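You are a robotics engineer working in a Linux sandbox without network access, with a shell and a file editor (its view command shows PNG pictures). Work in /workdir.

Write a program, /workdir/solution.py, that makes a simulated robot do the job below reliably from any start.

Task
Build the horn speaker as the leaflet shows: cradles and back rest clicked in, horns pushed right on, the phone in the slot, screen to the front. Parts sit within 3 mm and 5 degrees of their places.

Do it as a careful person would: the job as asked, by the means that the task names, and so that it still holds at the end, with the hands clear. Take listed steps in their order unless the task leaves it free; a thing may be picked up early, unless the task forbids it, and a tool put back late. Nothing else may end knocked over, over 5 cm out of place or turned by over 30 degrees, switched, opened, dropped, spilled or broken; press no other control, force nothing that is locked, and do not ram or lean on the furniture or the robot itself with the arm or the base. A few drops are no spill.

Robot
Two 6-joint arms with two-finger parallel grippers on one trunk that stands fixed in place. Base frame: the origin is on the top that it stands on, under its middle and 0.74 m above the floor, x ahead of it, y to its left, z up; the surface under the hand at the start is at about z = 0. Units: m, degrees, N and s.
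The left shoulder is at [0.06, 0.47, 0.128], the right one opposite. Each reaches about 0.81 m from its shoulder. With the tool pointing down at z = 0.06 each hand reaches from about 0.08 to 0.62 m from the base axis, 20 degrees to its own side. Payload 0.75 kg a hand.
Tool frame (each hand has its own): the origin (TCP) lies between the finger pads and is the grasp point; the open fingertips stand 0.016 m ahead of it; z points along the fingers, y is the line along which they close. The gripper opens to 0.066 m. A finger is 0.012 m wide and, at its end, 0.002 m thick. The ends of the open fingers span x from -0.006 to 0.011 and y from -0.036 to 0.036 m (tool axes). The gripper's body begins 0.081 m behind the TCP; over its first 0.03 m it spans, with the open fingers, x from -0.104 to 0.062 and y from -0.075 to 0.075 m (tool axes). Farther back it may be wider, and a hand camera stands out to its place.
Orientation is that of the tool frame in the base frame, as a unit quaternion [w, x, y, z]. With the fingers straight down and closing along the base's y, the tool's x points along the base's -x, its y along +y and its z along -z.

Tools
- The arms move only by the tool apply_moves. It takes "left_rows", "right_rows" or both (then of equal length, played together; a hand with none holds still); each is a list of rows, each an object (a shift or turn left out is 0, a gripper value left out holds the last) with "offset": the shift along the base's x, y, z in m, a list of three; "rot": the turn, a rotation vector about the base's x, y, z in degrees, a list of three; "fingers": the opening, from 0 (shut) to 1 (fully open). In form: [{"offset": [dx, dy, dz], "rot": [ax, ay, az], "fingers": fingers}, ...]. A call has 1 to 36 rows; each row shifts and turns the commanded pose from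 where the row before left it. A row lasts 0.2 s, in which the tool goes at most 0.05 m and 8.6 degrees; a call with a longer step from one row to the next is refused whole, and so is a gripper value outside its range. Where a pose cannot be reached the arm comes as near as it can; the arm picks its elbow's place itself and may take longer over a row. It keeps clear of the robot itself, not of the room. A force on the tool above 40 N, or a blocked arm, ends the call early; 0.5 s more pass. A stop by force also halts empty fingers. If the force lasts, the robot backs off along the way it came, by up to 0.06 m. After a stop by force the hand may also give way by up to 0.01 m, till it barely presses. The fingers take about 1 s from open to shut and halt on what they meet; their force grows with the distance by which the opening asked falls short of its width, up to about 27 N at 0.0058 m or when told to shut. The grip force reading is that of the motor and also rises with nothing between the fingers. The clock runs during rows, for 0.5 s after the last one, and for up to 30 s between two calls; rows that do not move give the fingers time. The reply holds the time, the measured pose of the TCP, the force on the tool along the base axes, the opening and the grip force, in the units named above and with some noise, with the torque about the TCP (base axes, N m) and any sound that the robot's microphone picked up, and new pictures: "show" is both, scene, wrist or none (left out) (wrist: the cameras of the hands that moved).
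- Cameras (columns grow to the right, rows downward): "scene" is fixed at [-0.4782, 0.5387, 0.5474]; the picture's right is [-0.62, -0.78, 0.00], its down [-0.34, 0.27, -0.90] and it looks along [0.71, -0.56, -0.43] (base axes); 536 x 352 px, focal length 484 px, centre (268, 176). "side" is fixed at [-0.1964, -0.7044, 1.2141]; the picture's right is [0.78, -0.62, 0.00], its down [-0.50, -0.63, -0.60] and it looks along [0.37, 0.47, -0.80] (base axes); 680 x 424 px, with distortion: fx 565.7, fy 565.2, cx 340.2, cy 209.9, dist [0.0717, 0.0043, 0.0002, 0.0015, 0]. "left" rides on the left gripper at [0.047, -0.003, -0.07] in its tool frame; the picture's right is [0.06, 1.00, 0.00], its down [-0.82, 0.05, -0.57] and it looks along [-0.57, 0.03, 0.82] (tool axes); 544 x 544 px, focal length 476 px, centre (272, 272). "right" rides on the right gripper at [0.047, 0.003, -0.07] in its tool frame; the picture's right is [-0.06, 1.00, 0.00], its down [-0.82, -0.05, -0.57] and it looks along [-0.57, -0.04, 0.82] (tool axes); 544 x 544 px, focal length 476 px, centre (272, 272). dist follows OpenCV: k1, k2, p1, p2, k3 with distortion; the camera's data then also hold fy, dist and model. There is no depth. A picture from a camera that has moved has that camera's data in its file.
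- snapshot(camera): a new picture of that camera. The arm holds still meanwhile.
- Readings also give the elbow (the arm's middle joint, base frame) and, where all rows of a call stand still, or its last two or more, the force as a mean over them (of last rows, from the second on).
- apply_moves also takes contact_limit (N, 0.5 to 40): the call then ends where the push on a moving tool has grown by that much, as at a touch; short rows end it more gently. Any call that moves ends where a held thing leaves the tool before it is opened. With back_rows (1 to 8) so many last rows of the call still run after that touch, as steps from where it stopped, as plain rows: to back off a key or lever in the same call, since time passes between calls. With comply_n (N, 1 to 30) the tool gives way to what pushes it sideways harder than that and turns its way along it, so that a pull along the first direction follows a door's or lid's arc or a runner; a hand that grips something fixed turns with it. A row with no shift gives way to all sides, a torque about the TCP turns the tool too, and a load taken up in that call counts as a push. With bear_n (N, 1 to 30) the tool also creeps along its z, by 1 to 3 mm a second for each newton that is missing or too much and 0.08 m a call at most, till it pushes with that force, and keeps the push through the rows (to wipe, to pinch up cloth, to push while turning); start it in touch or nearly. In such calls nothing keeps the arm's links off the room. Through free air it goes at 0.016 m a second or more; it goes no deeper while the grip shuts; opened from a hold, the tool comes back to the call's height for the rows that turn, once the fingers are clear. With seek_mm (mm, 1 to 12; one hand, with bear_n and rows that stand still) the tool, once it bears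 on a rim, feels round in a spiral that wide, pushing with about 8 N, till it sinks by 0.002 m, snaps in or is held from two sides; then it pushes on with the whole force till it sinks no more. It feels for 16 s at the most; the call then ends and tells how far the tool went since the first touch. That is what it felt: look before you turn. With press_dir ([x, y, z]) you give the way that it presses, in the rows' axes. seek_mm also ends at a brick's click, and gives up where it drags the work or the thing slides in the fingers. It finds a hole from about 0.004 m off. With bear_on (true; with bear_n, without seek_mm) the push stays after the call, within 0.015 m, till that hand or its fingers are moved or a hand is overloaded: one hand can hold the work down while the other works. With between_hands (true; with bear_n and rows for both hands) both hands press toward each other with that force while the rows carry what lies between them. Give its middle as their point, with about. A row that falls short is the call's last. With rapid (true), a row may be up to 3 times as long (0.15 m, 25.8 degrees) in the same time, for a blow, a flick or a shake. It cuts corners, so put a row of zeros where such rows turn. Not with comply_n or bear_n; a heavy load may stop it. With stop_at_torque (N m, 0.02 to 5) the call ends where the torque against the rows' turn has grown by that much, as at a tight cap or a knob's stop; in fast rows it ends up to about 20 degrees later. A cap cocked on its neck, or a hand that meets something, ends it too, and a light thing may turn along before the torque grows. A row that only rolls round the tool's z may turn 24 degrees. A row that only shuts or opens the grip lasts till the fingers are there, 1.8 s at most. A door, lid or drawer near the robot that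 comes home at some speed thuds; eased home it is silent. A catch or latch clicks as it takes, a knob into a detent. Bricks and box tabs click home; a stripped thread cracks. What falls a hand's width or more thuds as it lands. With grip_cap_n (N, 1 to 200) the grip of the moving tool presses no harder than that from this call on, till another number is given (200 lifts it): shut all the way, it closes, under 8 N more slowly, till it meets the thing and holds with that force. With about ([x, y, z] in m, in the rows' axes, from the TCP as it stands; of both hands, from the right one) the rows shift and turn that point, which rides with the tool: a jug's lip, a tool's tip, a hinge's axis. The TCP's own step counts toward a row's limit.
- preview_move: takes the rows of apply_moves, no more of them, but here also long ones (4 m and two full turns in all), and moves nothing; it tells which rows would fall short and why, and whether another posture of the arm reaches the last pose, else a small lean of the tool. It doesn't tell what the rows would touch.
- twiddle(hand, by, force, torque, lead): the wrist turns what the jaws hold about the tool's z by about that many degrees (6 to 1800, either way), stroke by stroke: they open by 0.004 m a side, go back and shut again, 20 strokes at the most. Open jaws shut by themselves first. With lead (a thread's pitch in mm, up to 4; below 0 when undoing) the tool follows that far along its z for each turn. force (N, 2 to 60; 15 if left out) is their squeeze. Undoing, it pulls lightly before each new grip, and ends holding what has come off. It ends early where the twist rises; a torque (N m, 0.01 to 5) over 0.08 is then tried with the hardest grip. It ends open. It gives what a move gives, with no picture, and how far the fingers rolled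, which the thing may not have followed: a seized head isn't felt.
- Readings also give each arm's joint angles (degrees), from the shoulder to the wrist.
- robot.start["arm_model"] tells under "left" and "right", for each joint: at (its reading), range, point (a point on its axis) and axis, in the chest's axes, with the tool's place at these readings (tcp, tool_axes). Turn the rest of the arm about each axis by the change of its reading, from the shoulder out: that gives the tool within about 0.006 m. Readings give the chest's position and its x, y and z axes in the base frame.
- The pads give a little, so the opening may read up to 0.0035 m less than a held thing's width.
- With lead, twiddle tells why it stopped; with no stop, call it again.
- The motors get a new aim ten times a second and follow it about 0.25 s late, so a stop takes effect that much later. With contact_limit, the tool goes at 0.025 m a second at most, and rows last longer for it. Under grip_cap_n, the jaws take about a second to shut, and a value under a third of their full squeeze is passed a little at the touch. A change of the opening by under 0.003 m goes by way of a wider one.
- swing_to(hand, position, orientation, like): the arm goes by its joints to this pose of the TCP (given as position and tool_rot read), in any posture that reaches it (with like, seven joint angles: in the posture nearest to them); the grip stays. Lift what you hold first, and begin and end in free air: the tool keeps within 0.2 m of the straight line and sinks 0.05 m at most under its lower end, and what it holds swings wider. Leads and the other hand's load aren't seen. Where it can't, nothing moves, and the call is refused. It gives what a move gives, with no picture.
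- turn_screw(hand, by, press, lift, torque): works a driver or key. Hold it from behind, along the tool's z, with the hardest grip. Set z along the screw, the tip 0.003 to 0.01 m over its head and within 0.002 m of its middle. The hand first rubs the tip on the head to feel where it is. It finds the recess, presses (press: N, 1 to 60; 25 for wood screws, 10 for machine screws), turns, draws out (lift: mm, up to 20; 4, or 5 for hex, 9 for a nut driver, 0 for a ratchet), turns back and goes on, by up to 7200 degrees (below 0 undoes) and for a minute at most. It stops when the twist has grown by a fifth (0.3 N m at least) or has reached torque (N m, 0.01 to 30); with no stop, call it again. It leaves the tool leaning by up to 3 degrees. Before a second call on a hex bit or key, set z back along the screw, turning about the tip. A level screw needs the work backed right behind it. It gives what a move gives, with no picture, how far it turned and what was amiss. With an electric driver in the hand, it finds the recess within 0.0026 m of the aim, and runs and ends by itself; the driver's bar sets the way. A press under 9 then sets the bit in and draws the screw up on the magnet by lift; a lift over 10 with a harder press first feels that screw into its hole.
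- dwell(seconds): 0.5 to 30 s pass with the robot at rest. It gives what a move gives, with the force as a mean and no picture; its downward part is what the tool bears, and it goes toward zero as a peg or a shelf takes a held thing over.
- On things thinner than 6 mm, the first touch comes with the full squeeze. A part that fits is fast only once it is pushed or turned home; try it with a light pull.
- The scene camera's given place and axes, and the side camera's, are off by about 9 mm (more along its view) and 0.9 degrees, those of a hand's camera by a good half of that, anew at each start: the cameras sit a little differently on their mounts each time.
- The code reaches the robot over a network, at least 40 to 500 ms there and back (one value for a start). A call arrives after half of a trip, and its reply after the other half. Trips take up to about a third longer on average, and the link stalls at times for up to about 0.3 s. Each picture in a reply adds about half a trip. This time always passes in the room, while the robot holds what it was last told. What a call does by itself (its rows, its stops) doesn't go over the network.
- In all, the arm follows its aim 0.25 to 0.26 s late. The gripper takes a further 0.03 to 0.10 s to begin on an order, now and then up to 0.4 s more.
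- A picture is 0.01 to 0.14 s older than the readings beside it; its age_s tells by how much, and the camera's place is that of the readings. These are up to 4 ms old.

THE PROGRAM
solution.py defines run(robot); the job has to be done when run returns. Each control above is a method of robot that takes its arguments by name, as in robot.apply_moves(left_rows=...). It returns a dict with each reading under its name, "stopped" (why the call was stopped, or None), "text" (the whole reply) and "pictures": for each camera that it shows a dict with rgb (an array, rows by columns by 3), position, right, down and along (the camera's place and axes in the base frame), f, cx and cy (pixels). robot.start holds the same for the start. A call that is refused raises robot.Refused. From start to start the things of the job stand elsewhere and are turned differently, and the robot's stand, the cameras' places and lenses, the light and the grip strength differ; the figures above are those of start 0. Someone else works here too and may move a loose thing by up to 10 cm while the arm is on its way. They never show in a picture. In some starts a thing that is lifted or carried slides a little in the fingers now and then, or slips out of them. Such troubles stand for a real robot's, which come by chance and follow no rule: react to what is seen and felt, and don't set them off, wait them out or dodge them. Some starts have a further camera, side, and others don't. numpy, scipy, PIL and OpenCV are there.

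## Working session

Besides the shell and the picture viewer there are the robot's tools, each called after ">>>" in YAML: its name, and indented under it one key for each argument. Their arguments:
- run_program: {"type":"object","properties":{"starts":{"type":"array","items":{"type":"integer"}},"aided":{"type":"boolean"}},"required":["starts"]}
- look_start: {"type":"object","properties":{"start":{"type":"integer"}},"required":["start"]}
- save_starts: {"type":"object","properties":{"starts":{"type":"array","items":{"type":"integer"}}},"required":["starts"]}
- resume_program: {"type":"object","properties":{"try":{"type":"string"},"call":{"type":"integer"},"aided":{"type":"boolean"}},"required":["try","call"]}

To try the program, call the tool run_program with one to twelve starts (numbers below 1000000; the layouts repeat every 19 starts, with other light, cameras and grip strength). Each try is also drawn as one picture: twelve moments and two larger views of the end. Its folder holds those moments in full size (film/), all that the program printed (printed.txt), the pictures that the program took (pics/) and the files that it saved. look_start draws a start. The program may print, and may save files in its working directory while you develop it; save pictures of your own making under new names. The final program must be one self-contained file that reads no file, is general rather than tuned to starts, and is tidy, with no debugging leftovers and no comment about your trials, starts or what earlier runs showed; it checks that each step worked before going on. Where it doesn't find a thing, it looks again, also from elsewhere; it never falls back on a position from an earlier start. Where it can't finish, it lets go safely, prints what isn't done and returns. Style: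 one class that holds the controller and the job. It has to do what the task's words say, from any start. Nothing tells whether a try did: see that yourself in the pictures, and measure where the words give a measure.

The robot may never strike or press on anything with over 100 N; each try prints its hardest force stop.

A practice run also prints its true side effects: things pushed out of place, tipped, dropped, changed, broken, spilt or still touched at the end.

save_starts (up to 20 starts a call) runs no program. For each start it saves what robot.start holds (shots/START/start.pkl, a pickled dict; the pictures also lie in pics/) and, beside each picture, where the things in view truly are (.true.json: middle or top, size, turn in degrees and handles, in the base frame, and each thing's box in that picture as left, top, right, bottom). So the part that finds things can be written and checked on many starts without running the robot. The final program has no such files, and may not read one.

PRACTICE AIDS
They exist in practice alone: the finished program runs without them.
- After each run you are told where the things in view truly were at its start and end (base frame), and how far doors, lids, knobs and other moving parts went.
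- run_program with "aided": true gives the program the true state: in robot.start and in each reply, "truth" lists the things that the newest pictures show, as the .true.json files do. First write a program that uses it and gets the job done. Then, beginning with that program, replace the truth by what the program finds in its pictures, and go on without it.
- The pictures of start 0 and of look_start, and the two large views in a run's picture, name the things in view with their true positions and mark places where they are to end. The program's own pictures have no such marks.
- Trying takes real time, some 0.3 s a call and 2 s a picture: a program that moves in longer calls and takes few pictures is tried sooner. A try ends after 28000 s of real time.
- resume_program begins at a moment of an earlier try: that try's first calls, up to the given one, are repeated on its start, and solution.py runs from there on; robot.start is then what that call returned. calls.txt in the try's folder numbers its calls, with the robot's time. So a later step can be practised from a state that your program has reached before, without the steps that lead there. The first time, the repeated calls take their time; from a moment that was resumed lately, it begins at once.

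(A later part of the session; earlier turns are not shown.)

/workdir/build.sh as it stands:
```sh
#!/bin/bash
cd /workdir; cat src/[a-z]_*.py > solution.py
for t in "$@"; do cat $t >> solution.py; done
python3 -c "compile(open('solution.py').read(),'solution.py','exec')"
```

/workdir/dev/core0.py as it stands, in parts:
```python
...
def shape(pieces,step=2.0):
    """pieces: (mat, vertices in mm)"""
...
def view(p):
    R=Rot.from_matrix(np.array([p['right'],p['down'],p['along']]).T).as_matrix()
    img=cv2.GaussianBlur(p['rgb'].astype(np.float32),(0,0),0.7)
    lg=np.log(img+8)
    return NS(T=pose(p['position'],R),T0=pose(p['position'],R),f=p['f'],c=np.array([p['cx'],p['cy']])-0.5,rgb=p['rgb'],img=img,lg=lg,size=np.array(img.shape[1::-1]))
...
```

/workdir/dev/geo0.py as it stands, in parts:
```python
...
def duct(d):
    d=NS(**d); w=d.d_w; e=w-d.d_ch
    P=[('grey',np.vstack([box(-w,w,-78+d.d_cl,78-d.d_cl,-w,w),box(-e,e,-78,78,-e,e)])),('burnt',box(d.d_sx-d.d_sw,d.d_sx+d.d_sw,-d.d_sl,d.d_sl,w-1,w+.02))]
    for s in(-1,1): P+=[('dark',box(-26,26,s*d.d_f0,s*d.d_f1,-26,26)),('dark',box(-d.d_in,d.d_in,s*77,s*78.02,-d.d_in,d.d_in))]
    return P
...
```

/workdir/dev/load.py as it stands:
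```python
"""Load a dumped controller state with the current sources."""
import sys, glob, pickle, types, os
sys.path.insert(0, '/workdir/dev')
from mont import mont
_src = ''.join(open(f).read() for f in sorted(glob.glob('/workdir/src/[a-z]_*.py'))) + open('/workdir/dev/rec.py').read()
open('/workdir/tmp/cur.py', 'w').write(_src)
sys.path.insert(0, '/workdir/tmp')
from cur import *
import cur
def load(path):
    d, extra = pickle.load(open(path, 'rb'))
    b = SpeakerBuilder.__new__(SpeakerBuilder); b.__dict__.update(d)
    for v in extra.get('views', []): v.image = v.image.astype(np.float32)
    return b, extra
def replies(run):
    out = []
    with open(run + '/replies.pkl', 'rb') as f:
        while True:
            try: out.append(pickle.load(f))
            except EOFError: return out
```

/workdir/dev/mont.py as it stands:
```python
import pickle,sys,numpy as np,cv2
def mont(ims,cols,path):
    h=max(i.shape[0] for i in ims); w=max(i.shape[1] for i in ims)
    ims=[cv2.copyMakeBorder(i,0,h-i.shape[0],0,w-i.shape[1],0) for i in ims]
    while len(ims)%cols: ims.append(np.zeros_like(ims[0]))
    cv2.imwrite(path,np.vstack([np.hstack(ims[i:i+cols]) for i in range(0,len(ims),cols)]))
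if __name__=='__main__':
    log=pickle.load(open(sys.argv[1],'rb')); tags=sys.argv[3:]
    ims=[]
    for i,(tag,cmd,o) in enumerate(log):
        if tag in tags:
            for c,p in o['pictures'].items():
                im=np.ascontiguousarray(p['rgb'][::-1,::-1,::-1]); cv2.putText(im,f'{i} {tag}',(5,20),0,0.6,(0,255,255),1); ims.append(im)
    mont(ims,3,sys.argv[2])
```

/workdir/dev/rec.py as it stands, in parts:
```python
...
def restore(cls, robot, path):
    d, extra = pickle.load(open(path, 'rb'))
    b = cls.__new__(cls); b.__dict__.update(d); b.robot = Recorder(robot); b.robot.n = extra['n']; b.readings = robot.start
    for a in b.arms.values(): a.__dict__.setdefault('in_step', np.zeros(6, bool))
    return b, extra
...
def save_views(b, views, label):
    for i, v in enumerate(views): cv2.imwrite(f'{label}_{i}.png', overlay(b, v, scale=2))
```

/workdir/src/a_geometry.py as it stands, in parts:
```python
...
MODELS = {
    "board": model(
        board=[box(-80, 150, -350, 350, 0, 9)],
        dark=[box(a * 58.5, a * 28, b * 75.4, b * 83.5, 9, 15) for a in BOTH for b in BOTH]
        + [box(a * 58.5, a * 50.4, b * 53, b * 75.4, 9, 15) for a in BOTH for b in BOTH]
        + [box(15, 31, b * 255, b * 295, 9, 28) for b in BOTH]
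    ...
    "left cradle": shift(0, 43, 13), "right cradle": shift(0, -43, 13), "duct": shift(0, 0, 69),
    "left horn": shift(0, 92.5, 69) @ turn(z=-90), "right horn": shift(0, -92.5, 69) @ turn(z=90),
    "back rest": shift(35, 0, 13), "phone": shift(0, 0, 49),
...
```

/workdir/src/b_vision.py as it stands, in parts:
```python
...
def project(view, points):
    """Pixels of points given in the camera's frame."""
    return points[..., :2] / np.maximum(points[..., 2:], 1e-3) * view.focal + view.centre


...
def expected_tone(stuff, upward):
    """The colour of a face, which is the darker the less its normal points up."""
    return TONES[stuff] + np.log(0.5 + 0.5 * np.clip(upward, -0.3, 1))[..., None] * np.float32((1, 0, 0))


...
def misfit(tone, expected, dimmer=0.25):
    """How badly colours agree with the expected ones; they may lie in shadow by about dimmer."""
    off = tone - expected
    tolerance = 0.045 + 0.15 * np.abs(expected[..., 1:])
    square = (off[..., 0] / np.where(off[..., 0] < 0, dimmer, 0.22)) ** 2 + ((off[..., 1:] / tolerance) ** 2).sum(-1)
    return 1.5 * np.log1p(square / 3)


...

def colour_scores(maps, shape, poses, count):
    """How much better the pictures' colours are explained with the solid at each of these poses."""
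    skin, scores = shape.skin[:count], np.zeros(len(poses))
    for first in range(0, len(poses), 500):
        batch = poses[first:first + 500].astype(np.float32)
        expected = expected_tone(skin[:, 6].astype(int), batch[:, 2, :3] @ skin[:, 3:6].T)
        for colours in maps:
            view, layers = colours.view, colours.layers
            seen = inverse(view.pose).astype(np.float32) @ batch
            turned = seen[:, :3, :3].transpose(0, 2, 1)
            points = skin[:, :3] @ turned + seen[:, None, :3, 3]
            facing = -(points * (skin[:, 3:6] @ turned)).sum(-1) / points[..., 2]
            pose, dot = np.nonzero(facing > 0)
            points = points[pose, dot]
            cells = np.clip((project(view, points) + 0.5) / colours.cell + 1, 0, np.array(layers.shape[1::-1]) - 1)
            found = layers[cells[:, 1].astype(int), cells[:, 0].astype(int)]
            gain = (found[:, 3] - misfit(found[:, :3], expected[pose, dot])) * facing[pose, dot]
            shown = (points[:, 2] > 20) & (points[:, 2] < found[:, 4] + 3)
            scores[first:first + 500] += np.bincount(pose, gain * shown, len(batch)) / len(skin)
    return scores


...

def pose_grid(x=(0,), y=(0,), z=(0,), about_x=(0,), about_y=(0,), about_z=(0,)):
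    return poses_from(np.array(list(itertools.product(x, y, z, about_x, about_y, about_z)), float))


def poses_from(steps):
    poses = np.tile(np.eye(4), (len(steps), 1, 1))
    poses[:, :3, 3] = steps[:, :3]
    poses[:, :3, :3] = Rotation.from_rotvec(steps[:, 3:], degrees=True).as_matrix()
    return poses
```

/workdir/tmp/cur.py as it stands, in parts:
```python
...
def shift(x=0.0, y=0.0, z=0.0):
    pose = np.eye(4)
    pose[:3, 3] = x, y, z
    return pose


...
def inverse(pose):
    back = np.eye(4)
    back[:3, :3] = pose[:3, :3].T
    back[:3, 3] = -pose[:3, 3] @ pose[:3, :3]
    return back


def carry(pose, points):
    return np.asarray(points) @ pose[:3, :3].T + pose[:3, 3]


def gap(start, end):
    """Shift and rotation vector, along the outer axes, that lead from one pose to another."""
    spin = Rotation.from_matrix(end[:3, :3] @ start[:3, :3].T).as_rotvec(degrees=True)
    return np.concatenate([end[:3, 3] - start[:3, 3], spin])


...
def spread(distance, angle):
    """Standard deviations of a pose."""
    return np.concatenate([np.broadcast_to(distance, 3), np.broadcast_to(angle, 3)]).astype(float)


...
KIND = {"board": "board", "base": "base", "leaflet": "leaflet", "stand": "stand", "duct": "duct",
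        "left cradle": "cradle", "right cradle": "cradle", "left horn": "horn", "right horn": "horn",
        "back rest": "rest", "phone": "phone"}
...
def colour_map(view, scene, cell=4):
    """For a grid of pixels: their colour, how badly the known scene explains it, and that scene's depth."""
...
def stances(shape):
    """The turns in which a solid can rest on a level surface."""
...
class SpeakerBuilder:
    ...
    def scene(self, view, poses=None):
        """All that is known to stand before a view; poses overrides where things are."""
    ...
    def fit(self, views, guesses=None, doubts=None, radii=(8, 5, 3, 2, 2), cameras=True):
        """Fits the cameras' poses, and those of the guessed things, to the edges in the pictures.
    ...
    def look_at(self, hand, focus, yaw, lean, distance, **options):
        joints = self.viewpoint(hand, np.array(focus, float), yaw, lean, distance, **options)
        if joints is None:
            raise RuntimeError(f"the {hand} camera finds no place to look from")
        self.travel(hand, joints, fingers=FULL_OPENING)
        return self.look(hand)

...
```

View /workdir/tmp/v.png

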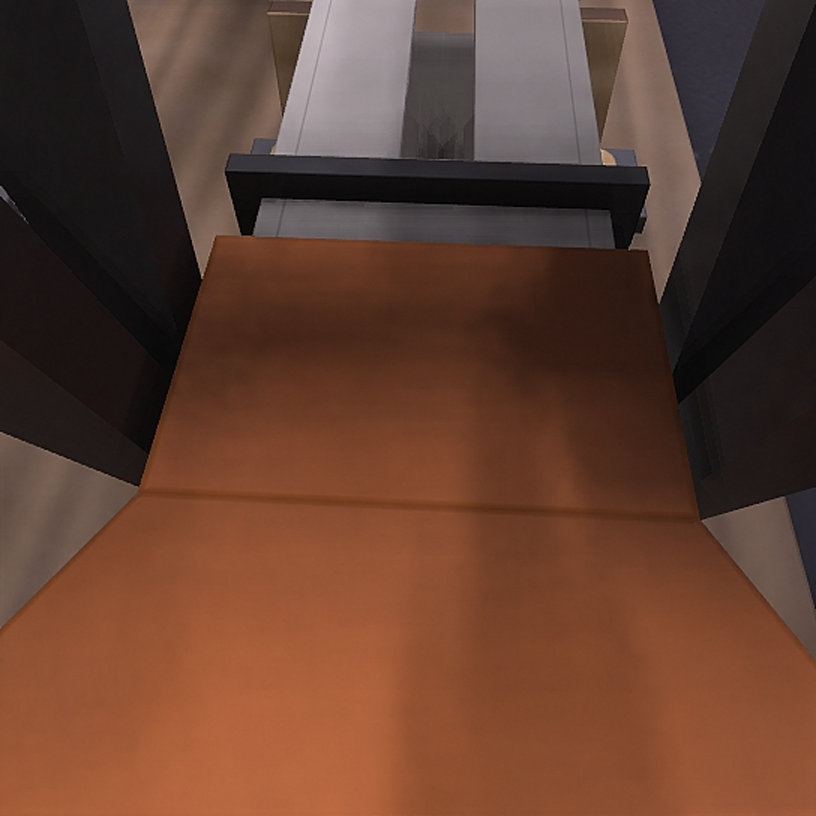

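View /workdir/runs/022_start3/film.png

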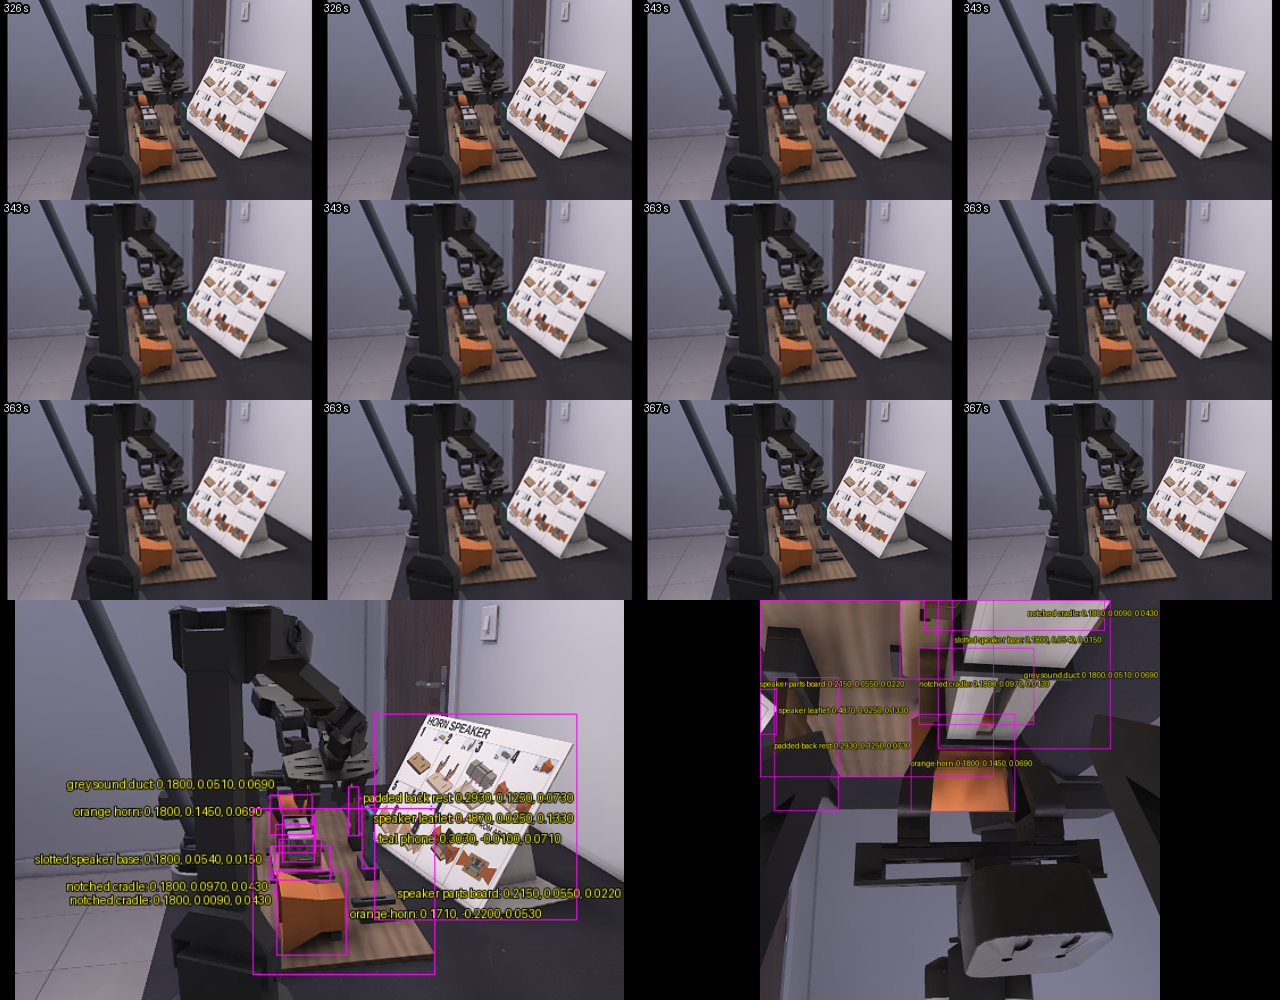

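```bash
cd /workdir && cat > dev/t2.py <<'E'
def run(robot):
    b, e = restore(SpeakerBuilder, robot, '/workdir/runs/018_start3/ck_left_horn.pkl')
    L = b.at['leaflet']; vs = []
    for y in (-160, -55):
        v = b.look_at('right', carry(L, (-50, y, 68)), 12, -10, 125, subject=['leaflet']); vs.append(v)
    vs.append(b.look_at('right', (0, -275, 53), 180, 35, 150, subject=['right horn']))
    try: vs.append(b.look_at('right', (0, -275, 53), 0, 35, 150, subject=['right horn']))
    except RuntimeError as x: print(x)
    save_views(b, vs, 'l')
E
./build.sh dev/rec.py dev/t2.py
```

```text
(no output)
```

>>> resume_program:
  try: "018_start3"
  call: 135
  aided: true

```text
start 3: the program ran to its end; ended at 359 s after 9 calls; force stops 0; side effects: sp horn0 is still touched; picture: runs/023_start3/film.png
truly, at the start (base frame, m): grey sound duct middle [0.289, 0.252, 0.035], turned -106.0 degrees; orange horn middle [0.171, 0.33, 0.053], turned -90.0 degrees; orange horn middle [0.171, -0.22, 0.053], turned -90.0 degrees; teal phone middle [0.303, -0.01, 0.071], turned -90.0 degrees; notched cradle middle [0.283, -0.135, 0.04], turned -90.0 degrees; notched cradle middle [0.283, -0.19, 0.04], turned -90.0 degrees; padded back rest middle [0.293, 0.125, 0.073], turned -90.0 degrees; speaker leaflet middle [0.487, 0.025, 0.133], turned -78.0 degrees; speaker parts board middle [0.215, 0.055, 0.022], turned -90.0 degrees; slotted speaker base middle [0.18, 0.055, 0.015], turned -90.0 degrees
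truly, at the end (base frame, m): grey sound duct middle [0.18, 0.057, 0.069], turned -90.0 degrees; orange horn middle [0.179, 0.194, 0.065], turned 180.0 degrees; orange horn middle [0.171, -0.22, 0.053], turned -90.0 degrees; teal phone middle [0.303, -0.01, 0.071], turned -90.0 degrees; notched cradle middle [0.18, 0.099, 0.043], turned 90.0 degrees; notched cradle middle [0.18, 0.013, 0.043], turned -90.0 degrees; padded back rest middle [0.293, 0.125, 0.073], turned -90.0 degrees; slotted speaker base middle [0.18, 0.056, 0.015], turned -90.0 degrees; speaker parts board middle [0.215, 0.055, 0.022], turned -90.0 degrees; speaker leaflet middle [0.487, 0.025, 0.133], turned -78.0 degrees
```

```bash
cd /workdir && python3 - <<'E'
import cv2,glob,sys
sys.path.insert(0,'dev'); from mont import mont
f=sorted(glob.glob('runs/023_start3/pics/*right.png'))[-4:]
mont([cv2.resize(cv2.imread(x)[::-1,::-1],None,fx=1.6,fy=1.6,interpolation=cv2.INTER_CUBIC) for x in f],2,'tmp/v.png')
E
```

```text
(no output)
```

View /workdir/tmp/v.png

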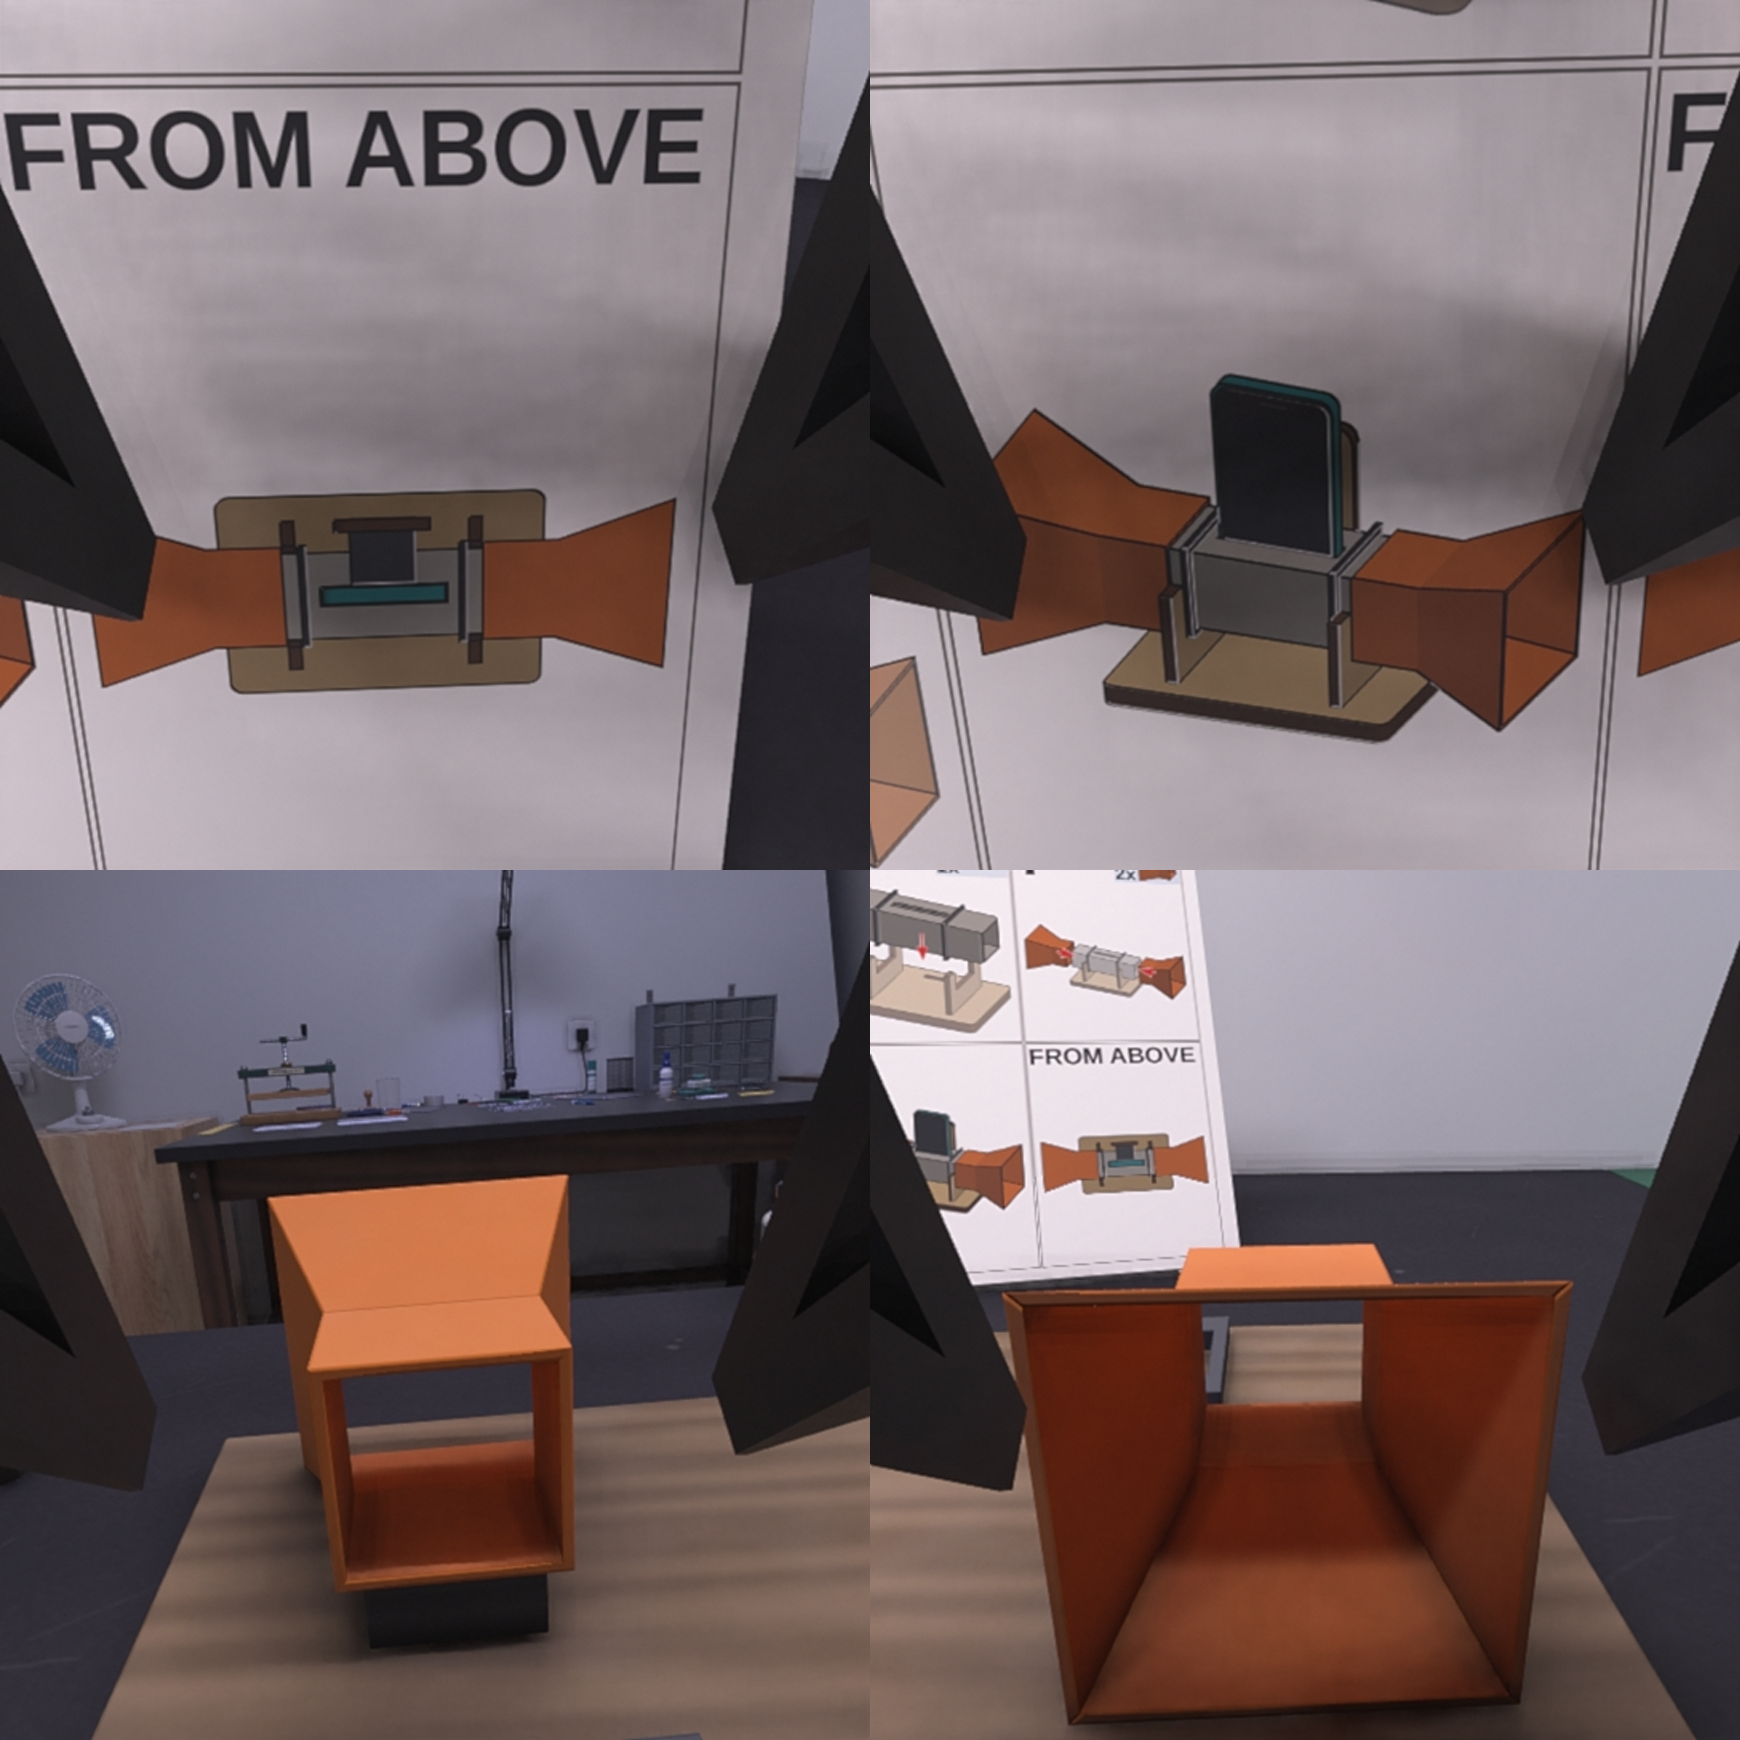

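```bash
cd /workdir
sed -i 's/shift(0, 92.5, 69)/shift(0, 90.75, 69)/; s/shift(0, -92.5, 69)/shift(0, -90.75, 69)/' src/a_geometry.py
cat > tmp/a.py <<'E'
import sys; sys.path.insert(0,'/workdir/dev')
from load import *
for k in ('duct','rest','cradle','horn','phone'): print(k, [ (-s[2]).round(2) for s in stances(MODELS[k])])
b,e=load('/workdir/runs/008_start15/state.pkl'); V=e['views']
for v in V: v.other={}
del b.at['leaflet'], b.at['back rest']
ims=[]
for v in V:
    t=time.time(); m=colour_map(v,b.scene(v)); 
    c=cv2.resize(np.clip(m.layers[1:-1,1:-1,3]*50,0,255).astype(np.uint8),(400,400),interpolation=cv2.INTER_NEAREST)[::-1,::-1]
    ims+= [cv2.resize(np.clip(v.image[::-1,::-1,::-1],0,255).astype(np.uint8),(400,400)), cv2.cvtColor(np.ascontiguousarray(c),cv2.COLOR_GRAY2BGR)]
print(time.time()-t)
mont(ims[:2]+ims[6:8]+ims[12:],4,'/workdir/tmp/v.png')
E
python3 tmp/a.py
```

```text
duct [array([-1. , -0.1,  0. ]), array([-1., -0., -0.]), array([-1. ,  0.1,  0. ]), array([-0., -1., -0.]), array([-0. , -0.1, -1. ]), array([-0. , -0.1,  1. ]), array([-0., -0., -1.]), array([ 0., -0.,  1.]), array([ 0. ,  0.1, -1. ]), array([0. , 0.1, 1. ]), array([ 0.,  1., -0.]), array([ 1. , -0.1,  0. ]), array([ 1., -0., -0.]), array([1. , 0.1, 0. ])]
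rest [array([-0.98, -0.  , -0.2 ]), array([-1., -0., -0.]), array([-0.93, -0.31, -0.21]), array([-0.93,  0.31, -0.21]), array([-0.41, -0.  ,  0.91]), array([-0.29, -0.96, -0.  ]), array([-0.29,  0.96, -0.  ]), array([-0., -1., -0.]), array([-0., -0., -1.]), array([ 0., -0.,  1.]), array([ 0.,  1., -0.]), array([ 1., -0., -0.])]
cradle [array([-1., -0., -0.]), array([-0., -1., -0.]), array([-0., -0., -1.]), array([ 0., -0.,  1.]), array([ 0.,  1., -0.]), array([ 1., -0., -0.])]
horn [array([-1., -0., -0.]), array([ 0.2 , -0.98, -0.  ]), array([ 0.2 , -0.  , -0.98]), array([ 0.2 , -0.  ,  0.98]), array([ 0.2 ,  0.98, -0.  ]), array([ 1., -0., -0.])]
phone [array([-1., -0., -0.]), array([-0., -1., -0.]), array([-0., -0., -1.]), array([ 0., -0.,  1.]), array([ 0.,  1., -0.]), array([ 1., -0., -0.])]
0.05134296417236328
```

View /workdir/tmp/v.png

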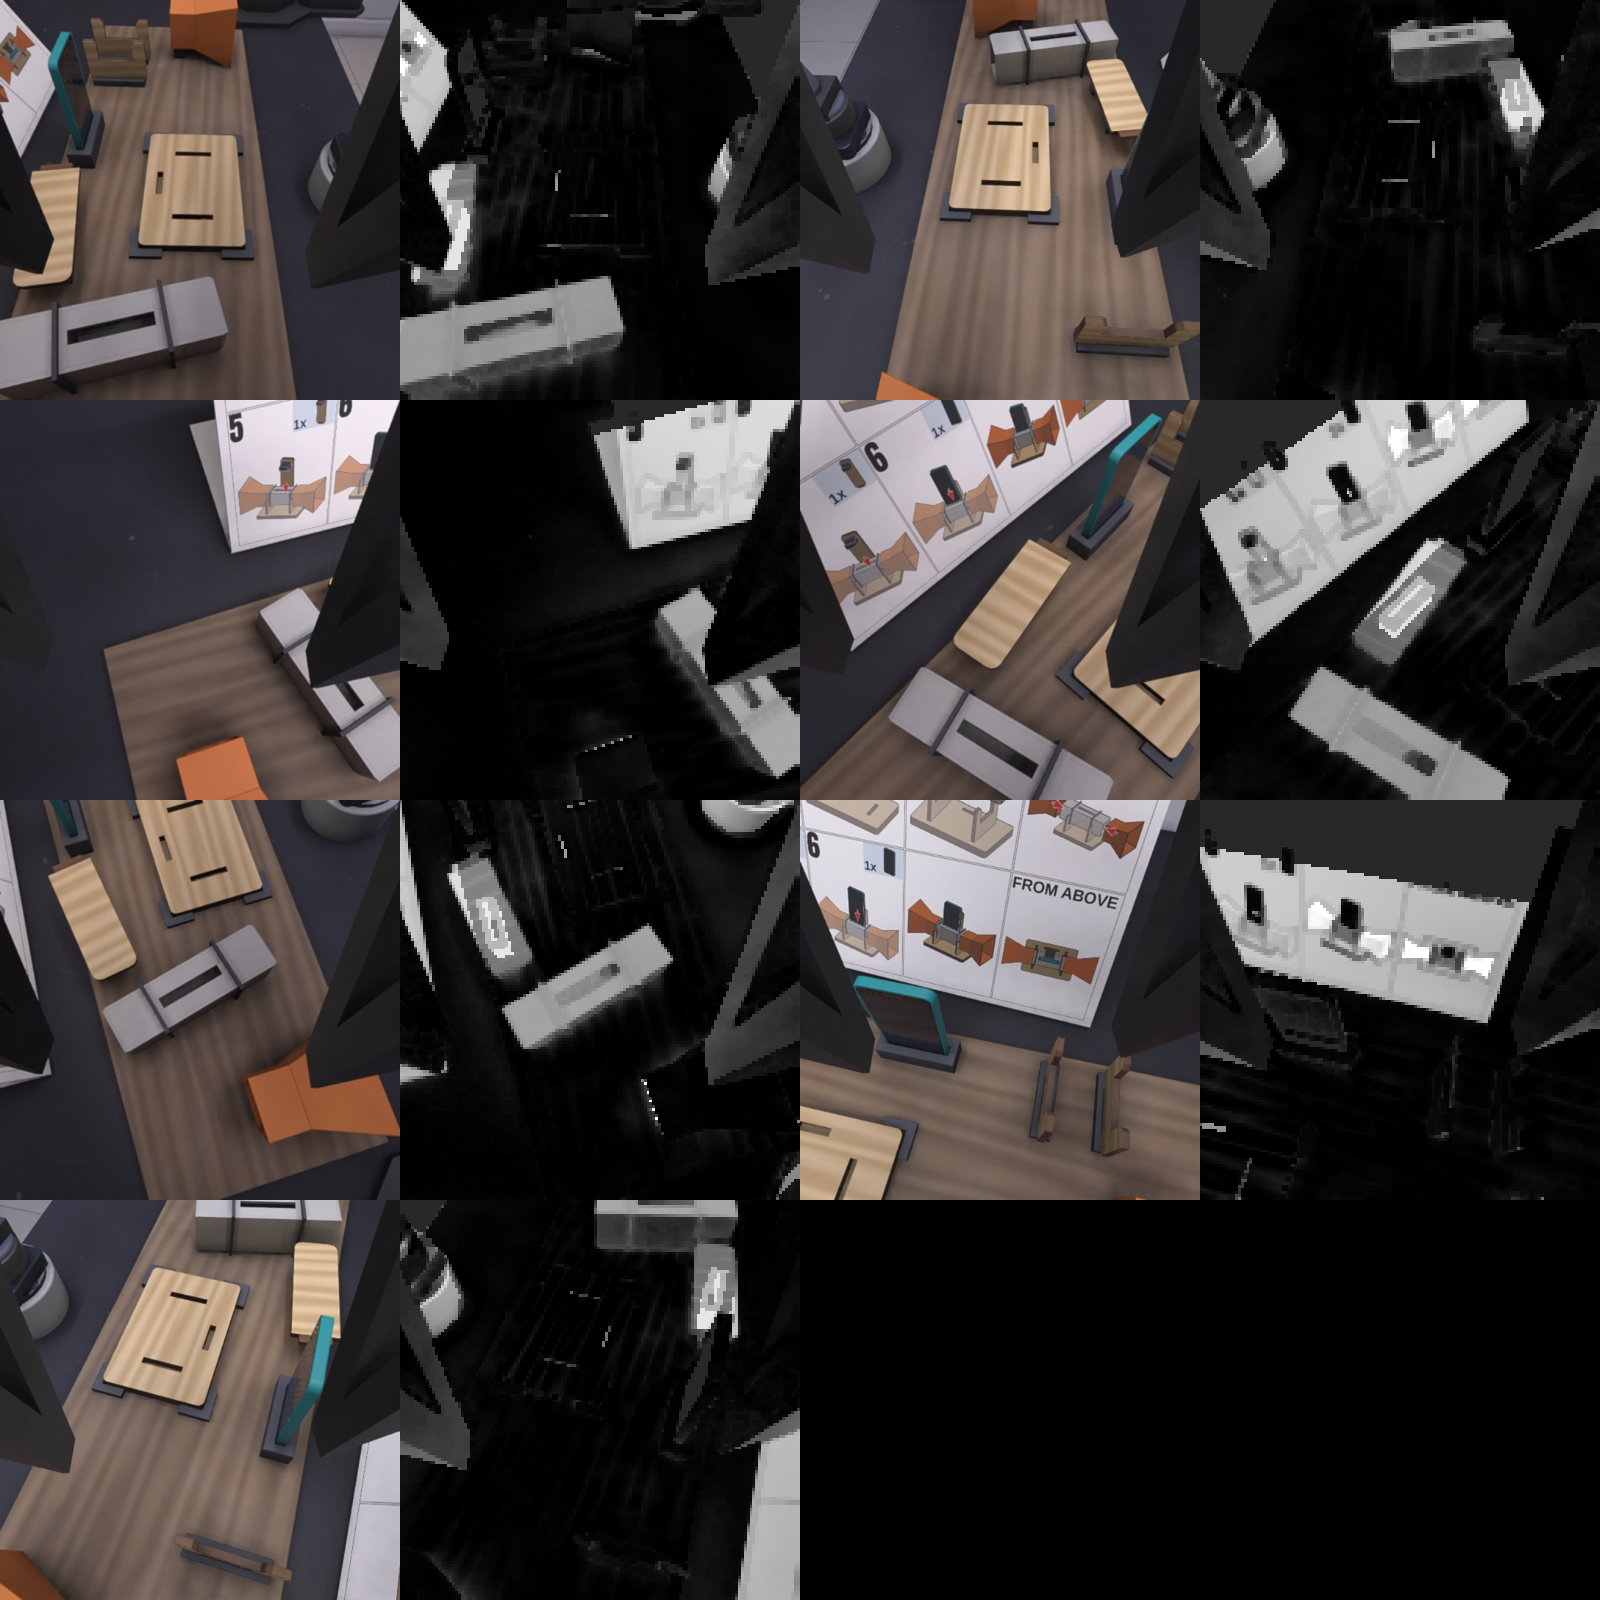

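```bash
cd /workdir && python3 - <<'E'
s=open('src/b_vision.py').read()
a=s.index('def colour_scores('); b=s.index('def pose_grid(')
s=s[:a]+'''def colours_at(colours, points):
    """What a colour map holds where points, given in the camera's frame, appear; and if it can show them."""
    limits = np.array(colours.layers.shape[1::-1]) - 1
    cells = np.clip((project(colours.view, points) + 0.5) / colours.cell + 1, 0, limits).astype(int)
    found = colours.layers[cells[:, 1], cells[:, 0]]
    return found, (points[:, 2] > 20) & (points[:, 2] < found[:, 4] + 3)


def colour_scores(maps, shape, poses, count):
    """How much better the pictures' colours are explained with the solid at each of these poses."""
    skin, scores = shape.skin[:count], np.zeros(len(poses))
    for first in range(0, len(poses), 500):
        batch = poses[first:first + 500].astype(np.float32)
        expected = expected_tone(skin[:, 6].astype(int), batch[:, 2, :3] @ skin[:, 3:6].T)
        for colours in maps:
            seen = inverse(colours.view.pose).astype(np.float32) @ batch
            turned = seen[:, :3, :3].transpose(0, 2, 1)
            points = skin[:, :3] @ turned + seen[:, None, :3, 3]
            facing = -(points * (skin[:, 3:6] @ turned)).sum(-1) / points[..., 2]
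            pose, dot = np.nonzero(facing > 0)
            found, shown = colours_at(colours, points[pose, dot])
            gain = (found[:, 3] - misfit(found[:, :3], expected[pose, dot])) * facing[pose, dot]
            scores[first:first + 500] += np.bincount(pose, gain * shown, len(batch)) / len(skin)
    return scores


def stances(shape):
    """The turns in which a solid can rest on a level surface."""
    hull = ConvexHull(shape.corners)
    triangles = shape.corners[hull.simplices]
    areas = np.linalg.norm(np.cross(*(triangles[:, 1:] - triangles[:, :1]).transpose(1, 0, 2)), axis=1) / 2
    normals = []
    for normal in hull.equations[np.argsort(-areas)[:(areas > 80).sum()], :3]:
        if all(normal @ other < 0.98 for other in normals):
            normals.append(normal)
    return np.array([Rotation.align_vectors([(0, 0, -1)], [normal])[0].as_matrix() for normal in normals])


def proposals(maps, shape, random, count=6000):
    """Poses of a solid that cover places where the pictures show its colour unexplained."""
    points = random.uniform((-200, -500, 2), (370, 500, 70), (150000, 3))
    main = np.bincount(shape.skin[:, 6].astype(int)).argmax()
    evidence = np.zeros(len(points))
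    for colours in maps:
        found, shown = colours_at(colours, carry(inverse(colours.view.pose), points))
        evidence += shown * (found[:, 3] - np.minimum(*(misfit(found[:, :3], expected_tone(main, np.float32(up)))
                                                        for up in (0, 1))))
    weights = np.clip(evidence, 0.01, None) ** 3
    points = points[random.choice(len(points), count, p=weights / weights.sum())]
    poses = poses_from(random.uniform(-1, 1, (count, 6)) * (0, 0, 0, 0, 0, 180))
    poses[:, :3, :3] = poses[:, :3, :3] @ random.choice(stances(shape), count)
    poses[:, :3, 3] = points - np.einsum("nij,nj->ni", poses[:, :3, :3], random.choice(shape.skin[:, :3], count))
    lowest = (poses[:, 2, :3] @ shape.corners.T).min(1) + poses[:, 2, 3]
    poses[:, 2, 3] += np.where((lowest < 0) | (random.random(count) < 0.6), random.choice((0, 9), count) - lowest, 0)
    return poses


def evolve(maps, shape, poses, random, scatter, rounds, keep):
    """Improves the best of these poses by trial, unlike ones each on its own; gives them, the best first."""
    middle = shift(*shape.middle)
    probes = np.c_[shape.skin[:8, :3], np.ones(8)].T
    for count in np.linspace(80, 400, rounds + 1).astype(int):
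        lowest = (poses[:, 2, :3] @ shape.corners.T).min(1) + poses[:, 2, 3]
        scores = colour_scores(maps, shape, poses, count) - 0.05 * np.clip(-lowest - 3, 0, None)
        spots, best = poses @ probes, []
        while len(best) < keep and np.isfinite(scores.max()):
            best.append(scores.argmax())
            scores[np.linalg.norm(spots - spots[best[-1]], axis=1).mean(1) < 20] = -np.inf
        leaders = poses[best]
        steps = poses_from(random.normal(0, scatter, (1200, 6)) * random.uniform(0.2, 1, (1200, 1)))
        tries = leaders[np.arange(1200) % len(best)] @ middle
        tries[:, :3, :3] = steps[:, :3, :3] @ tries[:, :3, :3]
        tries[:, :3, 3] += steps[:, :3, 3]
        poses = np.vstack([leaders, tries @ inverse(middle)])
        scatter, keep = 0.8 * scatter, max(4, int(0.7 * keep))
    return leaders


'''+s[b:]
open('src/b_vision.py','w').write(s)
E
cat > tmp/a.py <<'E'
import sys; sys.path.insert(0,'/workdir/dev')
from load import *
import json
def truth(st,name):
    T=json.load(open(f'/workdir/shots/{st}/pics/000_scene.true.json')) if os.path.exists(f'/workdir/shots/{st}/pics/000_scene.true.json') else None
    return T
rng=np.random.default_rng(0)
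for st in (15,0,2,12):
    b,e=load(f'/workdir/runs/008_start{st}/state.pkl'); V=e['views']
    for v in V: v.other={}
    del b.at['leaflet'], b.at['back rest']
    t=time.time(); maps=[colour_map(v,b.scene(v)) for v in V]
    sh=MODELS['leaflet']
    P=pose_grid(np.arange(240,341,20),np.arange(-200,201,25),about_z=np.arange(-24,25,8))
    P=evolve(maps,sh,P,rng,spread((15,15,0),(0,0,5)),4,4)
    print(st,'leaflet',gap(np.eye(4),P[0]),colour_scores(maps,sh,P,600),'%.1f'%(time.time()-t))
    b.at['leaflet']=P[0]
    for name in ('duct','back rest'):
        t=time.time(); maps=[colour_map(v,b.scene(v)) for v in V]; sh=MODELS[KIND[name]]
        P=evolve(maps,sh,proposals(maps,sh,rng),rng,spread(12,15),7,30)
        sc=colour_scores(maps,sh,P,600)
        for p,s in zip(P,sc):
            f=b.fit(V,{name:p},{name:spread(8,8)},radii=(10,7,5,3,2),cameras=False)[name]
            print('  ',name,'%.2f'%s,carry(p,sh.middle),'up',p[2,:3],'| %.2f'%f.share,f.count,carry(f.pose,sh.middle),f.pose[2,:3],colour_scores(maps,sh,f.pose[None],600))
        print('   %.1f s'%(time.time()-t)); b.at[name]=P[0]
E
python3 tmp/a.py; ls shots/0 shots/0/pics; head -c 900 shots/0/pics/*scene.true.json
```

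```text
15 leaflet [299.42 -21.04   0.     0.     0.    -1.17] [1.3  1.2  1.08 1.09] 2.4
   duct 4.10 [ 55.95 160.11  34.09] up [-0.02  0.01  1.  ] | 0.87 4767 [ 55.   161.02  35.03] [0. 0. 1.] [4.09]
   duct 3.97 [ 55.67 160.28  34.26] up [ 0.04 -0.01  1.  ] | 0.87 4765 [ 55.   161.02  35.03] [-0. -0.  1.] [3.93]
   duct 3.20 [ 55.4  161.53  34.45] up [-1.    0.03 -0.02] | 0.80 4160 [ 55.   161.03  35.03] [-1.  0.  0.] [3.35]
   duct 3.15 [ 56.09 159.33  35.44] up [-1.   -0.01  0.07] | 0.81 4160 [ 55.   161.02  35.03] [-1. -0. -0.] [3.15]
   6.9 s
   back rest 4.17 [127.23  64.12  30.19] up [ 1.    0.08 -0.01] | 0.83 1725 [124.26  64.05  32.93] [ 1.    0.01 -0.  ] [4.07]
   back rest 4.02 [126.08  73.7   29.75] up [ 0.96 -0.27 -0.03] | 0.67 1478 [123.1   72.03  32.95] [ 1.   -0.01  0.  ] [3.99]
   back rest 3.84 [123.9   65.47  58.6 ] up [-1.   -0.04 -0.02] | 0.61 1586 [124.06  64.03  58.79] [-1.   -0.01 -0.  ] [3.87]
   back rest 3.42 [128.72  57.7   28.65] up [ 0.96 -0.1  -0.25] | 0.45 828 [124.47  61.42  33.37] [ 0.98 -0.02 -0.2 ] [3.44]
   6.0 s
0 leaflet [295.05 -62.64   0.     0.     0.    10.45] [0.91 0.93 0.84 0.92] 1.9
   duct 0.67 [232.46 301.57  30.42] up [-0.07 -0.05  1.  ] | 0.80 798 [233.38 301.76  26.98] [-0.01  0.    1.  ] [0.66]
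   duct 0.66 [230.16 299.13  32.56] up [0.03 0.16 0.99] | 0.79 791 [233.35 301.76  27.02] [ 0.01 -0.    1.  ] [0.68]
   duct 0.53 [232.52 302.07  27.15] up [ 0.07 -0.05 -1.  ] | 0.83 758 [233.46 301.77  26.72] [-0.01 -0.   -1.  ] [0.52]
   duct 0.51 [233.89 296.77  31.52] up [ 0.09  0.14 -0.99] | 0.83 760 [233.45 301.76  26.76] [ 0.01  0.   -1.  ] [0.54]
   4.3 s
   back rest 0.73 [113.42  72.39  70.95] up [0.04 0.05 1.  ] | 0.87 1010 [112.83  69.89  71.8 ] [0.03 0.   1.  ] [0.74]
   back rest 0.08 [ 333.72 -316.96   21.84] up [ 0.4  -0.92 -0.03] | 0.19 6 [ 340.42 -313.57   22.19] [ 0.4  -0.92 -0.03] [0.05]
   back rest 0.07 [ 324.55 -291.88   26.68] up [ 0.39 -0.92 -0.1 ] | 0.12 2 [ 329.98 -288.93   26.56] [ 0.38 -0.92 -0.11] [0.03]
   back rest 0.07 [ 302.96 -363.21   27.68] up [ 0.56 -0.75  0.35] | 0.26 36 [ 302.14 -364.28   29.41] [ 0.66 -0.67  0.34] [-0.02]
   4.2 s
2 leaflet [291.56  21.91   0.     0.     0.    -4.35] [1.32 1.34 1.17 1.3 ] 2.3
   duct 1.09 [196.3  283.26  29.28] up [-0.1   0.01  1.  ] | 0.69 1272 [196.05 280.11  28.26] [-0.   -0.05  1.  ] [1.03]
   duct 1.00 [182.63 278.19  31.72] up [ 0.09 -0.14  0.99] | 0.43 596 [191.01 279.88  29.81] [ 0.   -0.07  1.  ] [1.01]
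   duct 0.85 [193.25 281.34  36.64] up [-0.08 -0.21 -0.97] | 0.67 1131 [196.05 280.08  28.3 ] [-0.    0.05 -1.  ] [0.87]
   duct 0.70 [176.27 281.65  28.37] up [-0.03 -0.1  -0.99] | 0.28 446 [178.59 279.46  29.08] [-0.    0.05 -1.  ] [0.55]
   4.5 s
   back rest 3.51 [111.72  15.16  19.07] up [ 0.99 -0.01  0.13] | 0.85 1687 [108.9   15.87  19.67] [ 0.99 -0.    0.14] [3.42]
   back rest 3.37 [114.98  17.    20.01] up [ 0.99  0.06 -0.14] | 0.78 1312 [116.82  16.17  20.82] [ 0.99  0.   -0.14] [3.17]
   back rest 3.32 [105.7   15.    43.54] up [-0.99  0.07  0.13] | 0.74 1672 [105.2   15.69  45.38] [-0.99  0.    0.14] [3.31]
   back rest 2.75 [94.98 15.51 16.25] up [ 0.99  0.03 -0.11] | 0.66 954 [94.44 15.35 17.56] [ 0.99  0.   -0.14] [2.74]
   6.7 s
12 leaflet [304.61  -8.91  -0.     0.     0.     8.05] [0.92 0.98 0.9  0.93] 1.8
   duct 2.50 [114.51 243.69  26.93] up [-0.    0.07  1.  ] | 0.81 2139 [113.1  245.07  34.93] [-0.  0.  1.] [2.39]
   duct 2.34 [115.3  245.12  31.64] up [ 0.04 -0.05  1.  ] | 0.81 2140 [113.1  245.07  34.94] [ 0. -0.  1.] [2.37]
   duct 2.13 [113.52 244.    31.53] up [-1.    0.08 -0.01] | 0.77 1951 [113.09 245.07  34.96] [-1.  0. -0.] [2.14]
   duct 1.88 [113.27 243.61  32.6 ] up [ 0.03  0.03 -1.  ] | 0.80 1945 [113.1  245.07  34.96] [ 0.  0. -1.] [1.86]
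   4.9 s
   back rest 0.99 [129.77  32.96  69.85] up [0.03 0.06 1.  ] | 0.90 1832 [128.69  33.13  70.9 ] [ 0.03 -0.    1.  ] [1.]
   back rest 0.52 [129.4   37.11  70.15] up [ 0.04  0.03 -1.  ] | 0.69 1466 [128.78  33.21  74.99] [ 0.04  0.   -1.  ] [0.47]
   back rest 0.02 [ 344.91 -299.14   27.03] up [ 0.43 -0.86  0.26] | 0.47 60 [ 348.28 -299.63   31.07] [ 0.42 -0.89  0.17] [0.]
   back rest 0.02 [ 369.95 -327.84   18.28] up [ 0.61 -0.78  0.13] | 0.54 59 [ 367.81 -328.24   16.55] [ 0.43 -0.89  0.14] [0.]
   4.5 s
shots/0:
pics
start.pkl

shots/0/pics:
000_left.json
000_left.png
000_left.true.json
000_right.json
000_right.png
000_right.true.json
000_scene.json
000_scene.png
000_scene.true.json
000_side.json
000_side.png
000_side.true.json
{"time_s": 0.0, "things": [{"name": "grey sound duct", "centre": [0.413, 0.357, 0.026], "size": [0.156, 0.052, 0.052], "yaw": 117.0, "tilt": 0, "foot_top_z": [0.0, 0.052], "box": [39, 208, 90, 262]}, {"name": "orange horn", "centre": [0.171, 0.33, 0.053], "size": [0.088, 0.088, 0.089], "yaw": -90.0, "tilt": 90, "foot_top_z": [0.009, 0.097], "box": [85, 251, 154, 331]}, {"name": "orange horn", "centre": [0.171, -0.22, 0.053], "size": [0.088, 0.088, 0.089], "yaw": -90.0, "tilt": 90, "foot_top_z": [0.009, 0.097], "box": [327, 167, 380, 213]}, {"name": "teal phone", "centre": [0.303, -0.01, 0.071], "size": [0.058, 0.124, 0.008], "yaw": -90.0, "tilt": 90, "foot_top_z": [0.009, 0.133], "box": [226, 155, 251, 205]}, {"name": "notched cradle", "centre": [0.283, -0.135, 0.04], "size": [0.006, 0.076, 0.06], "yaw": -90.0, "tilt": 0, "foot_top_z": [0.01, 0.07], "box": [276, 167, 301, 199]}, {"name":
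```

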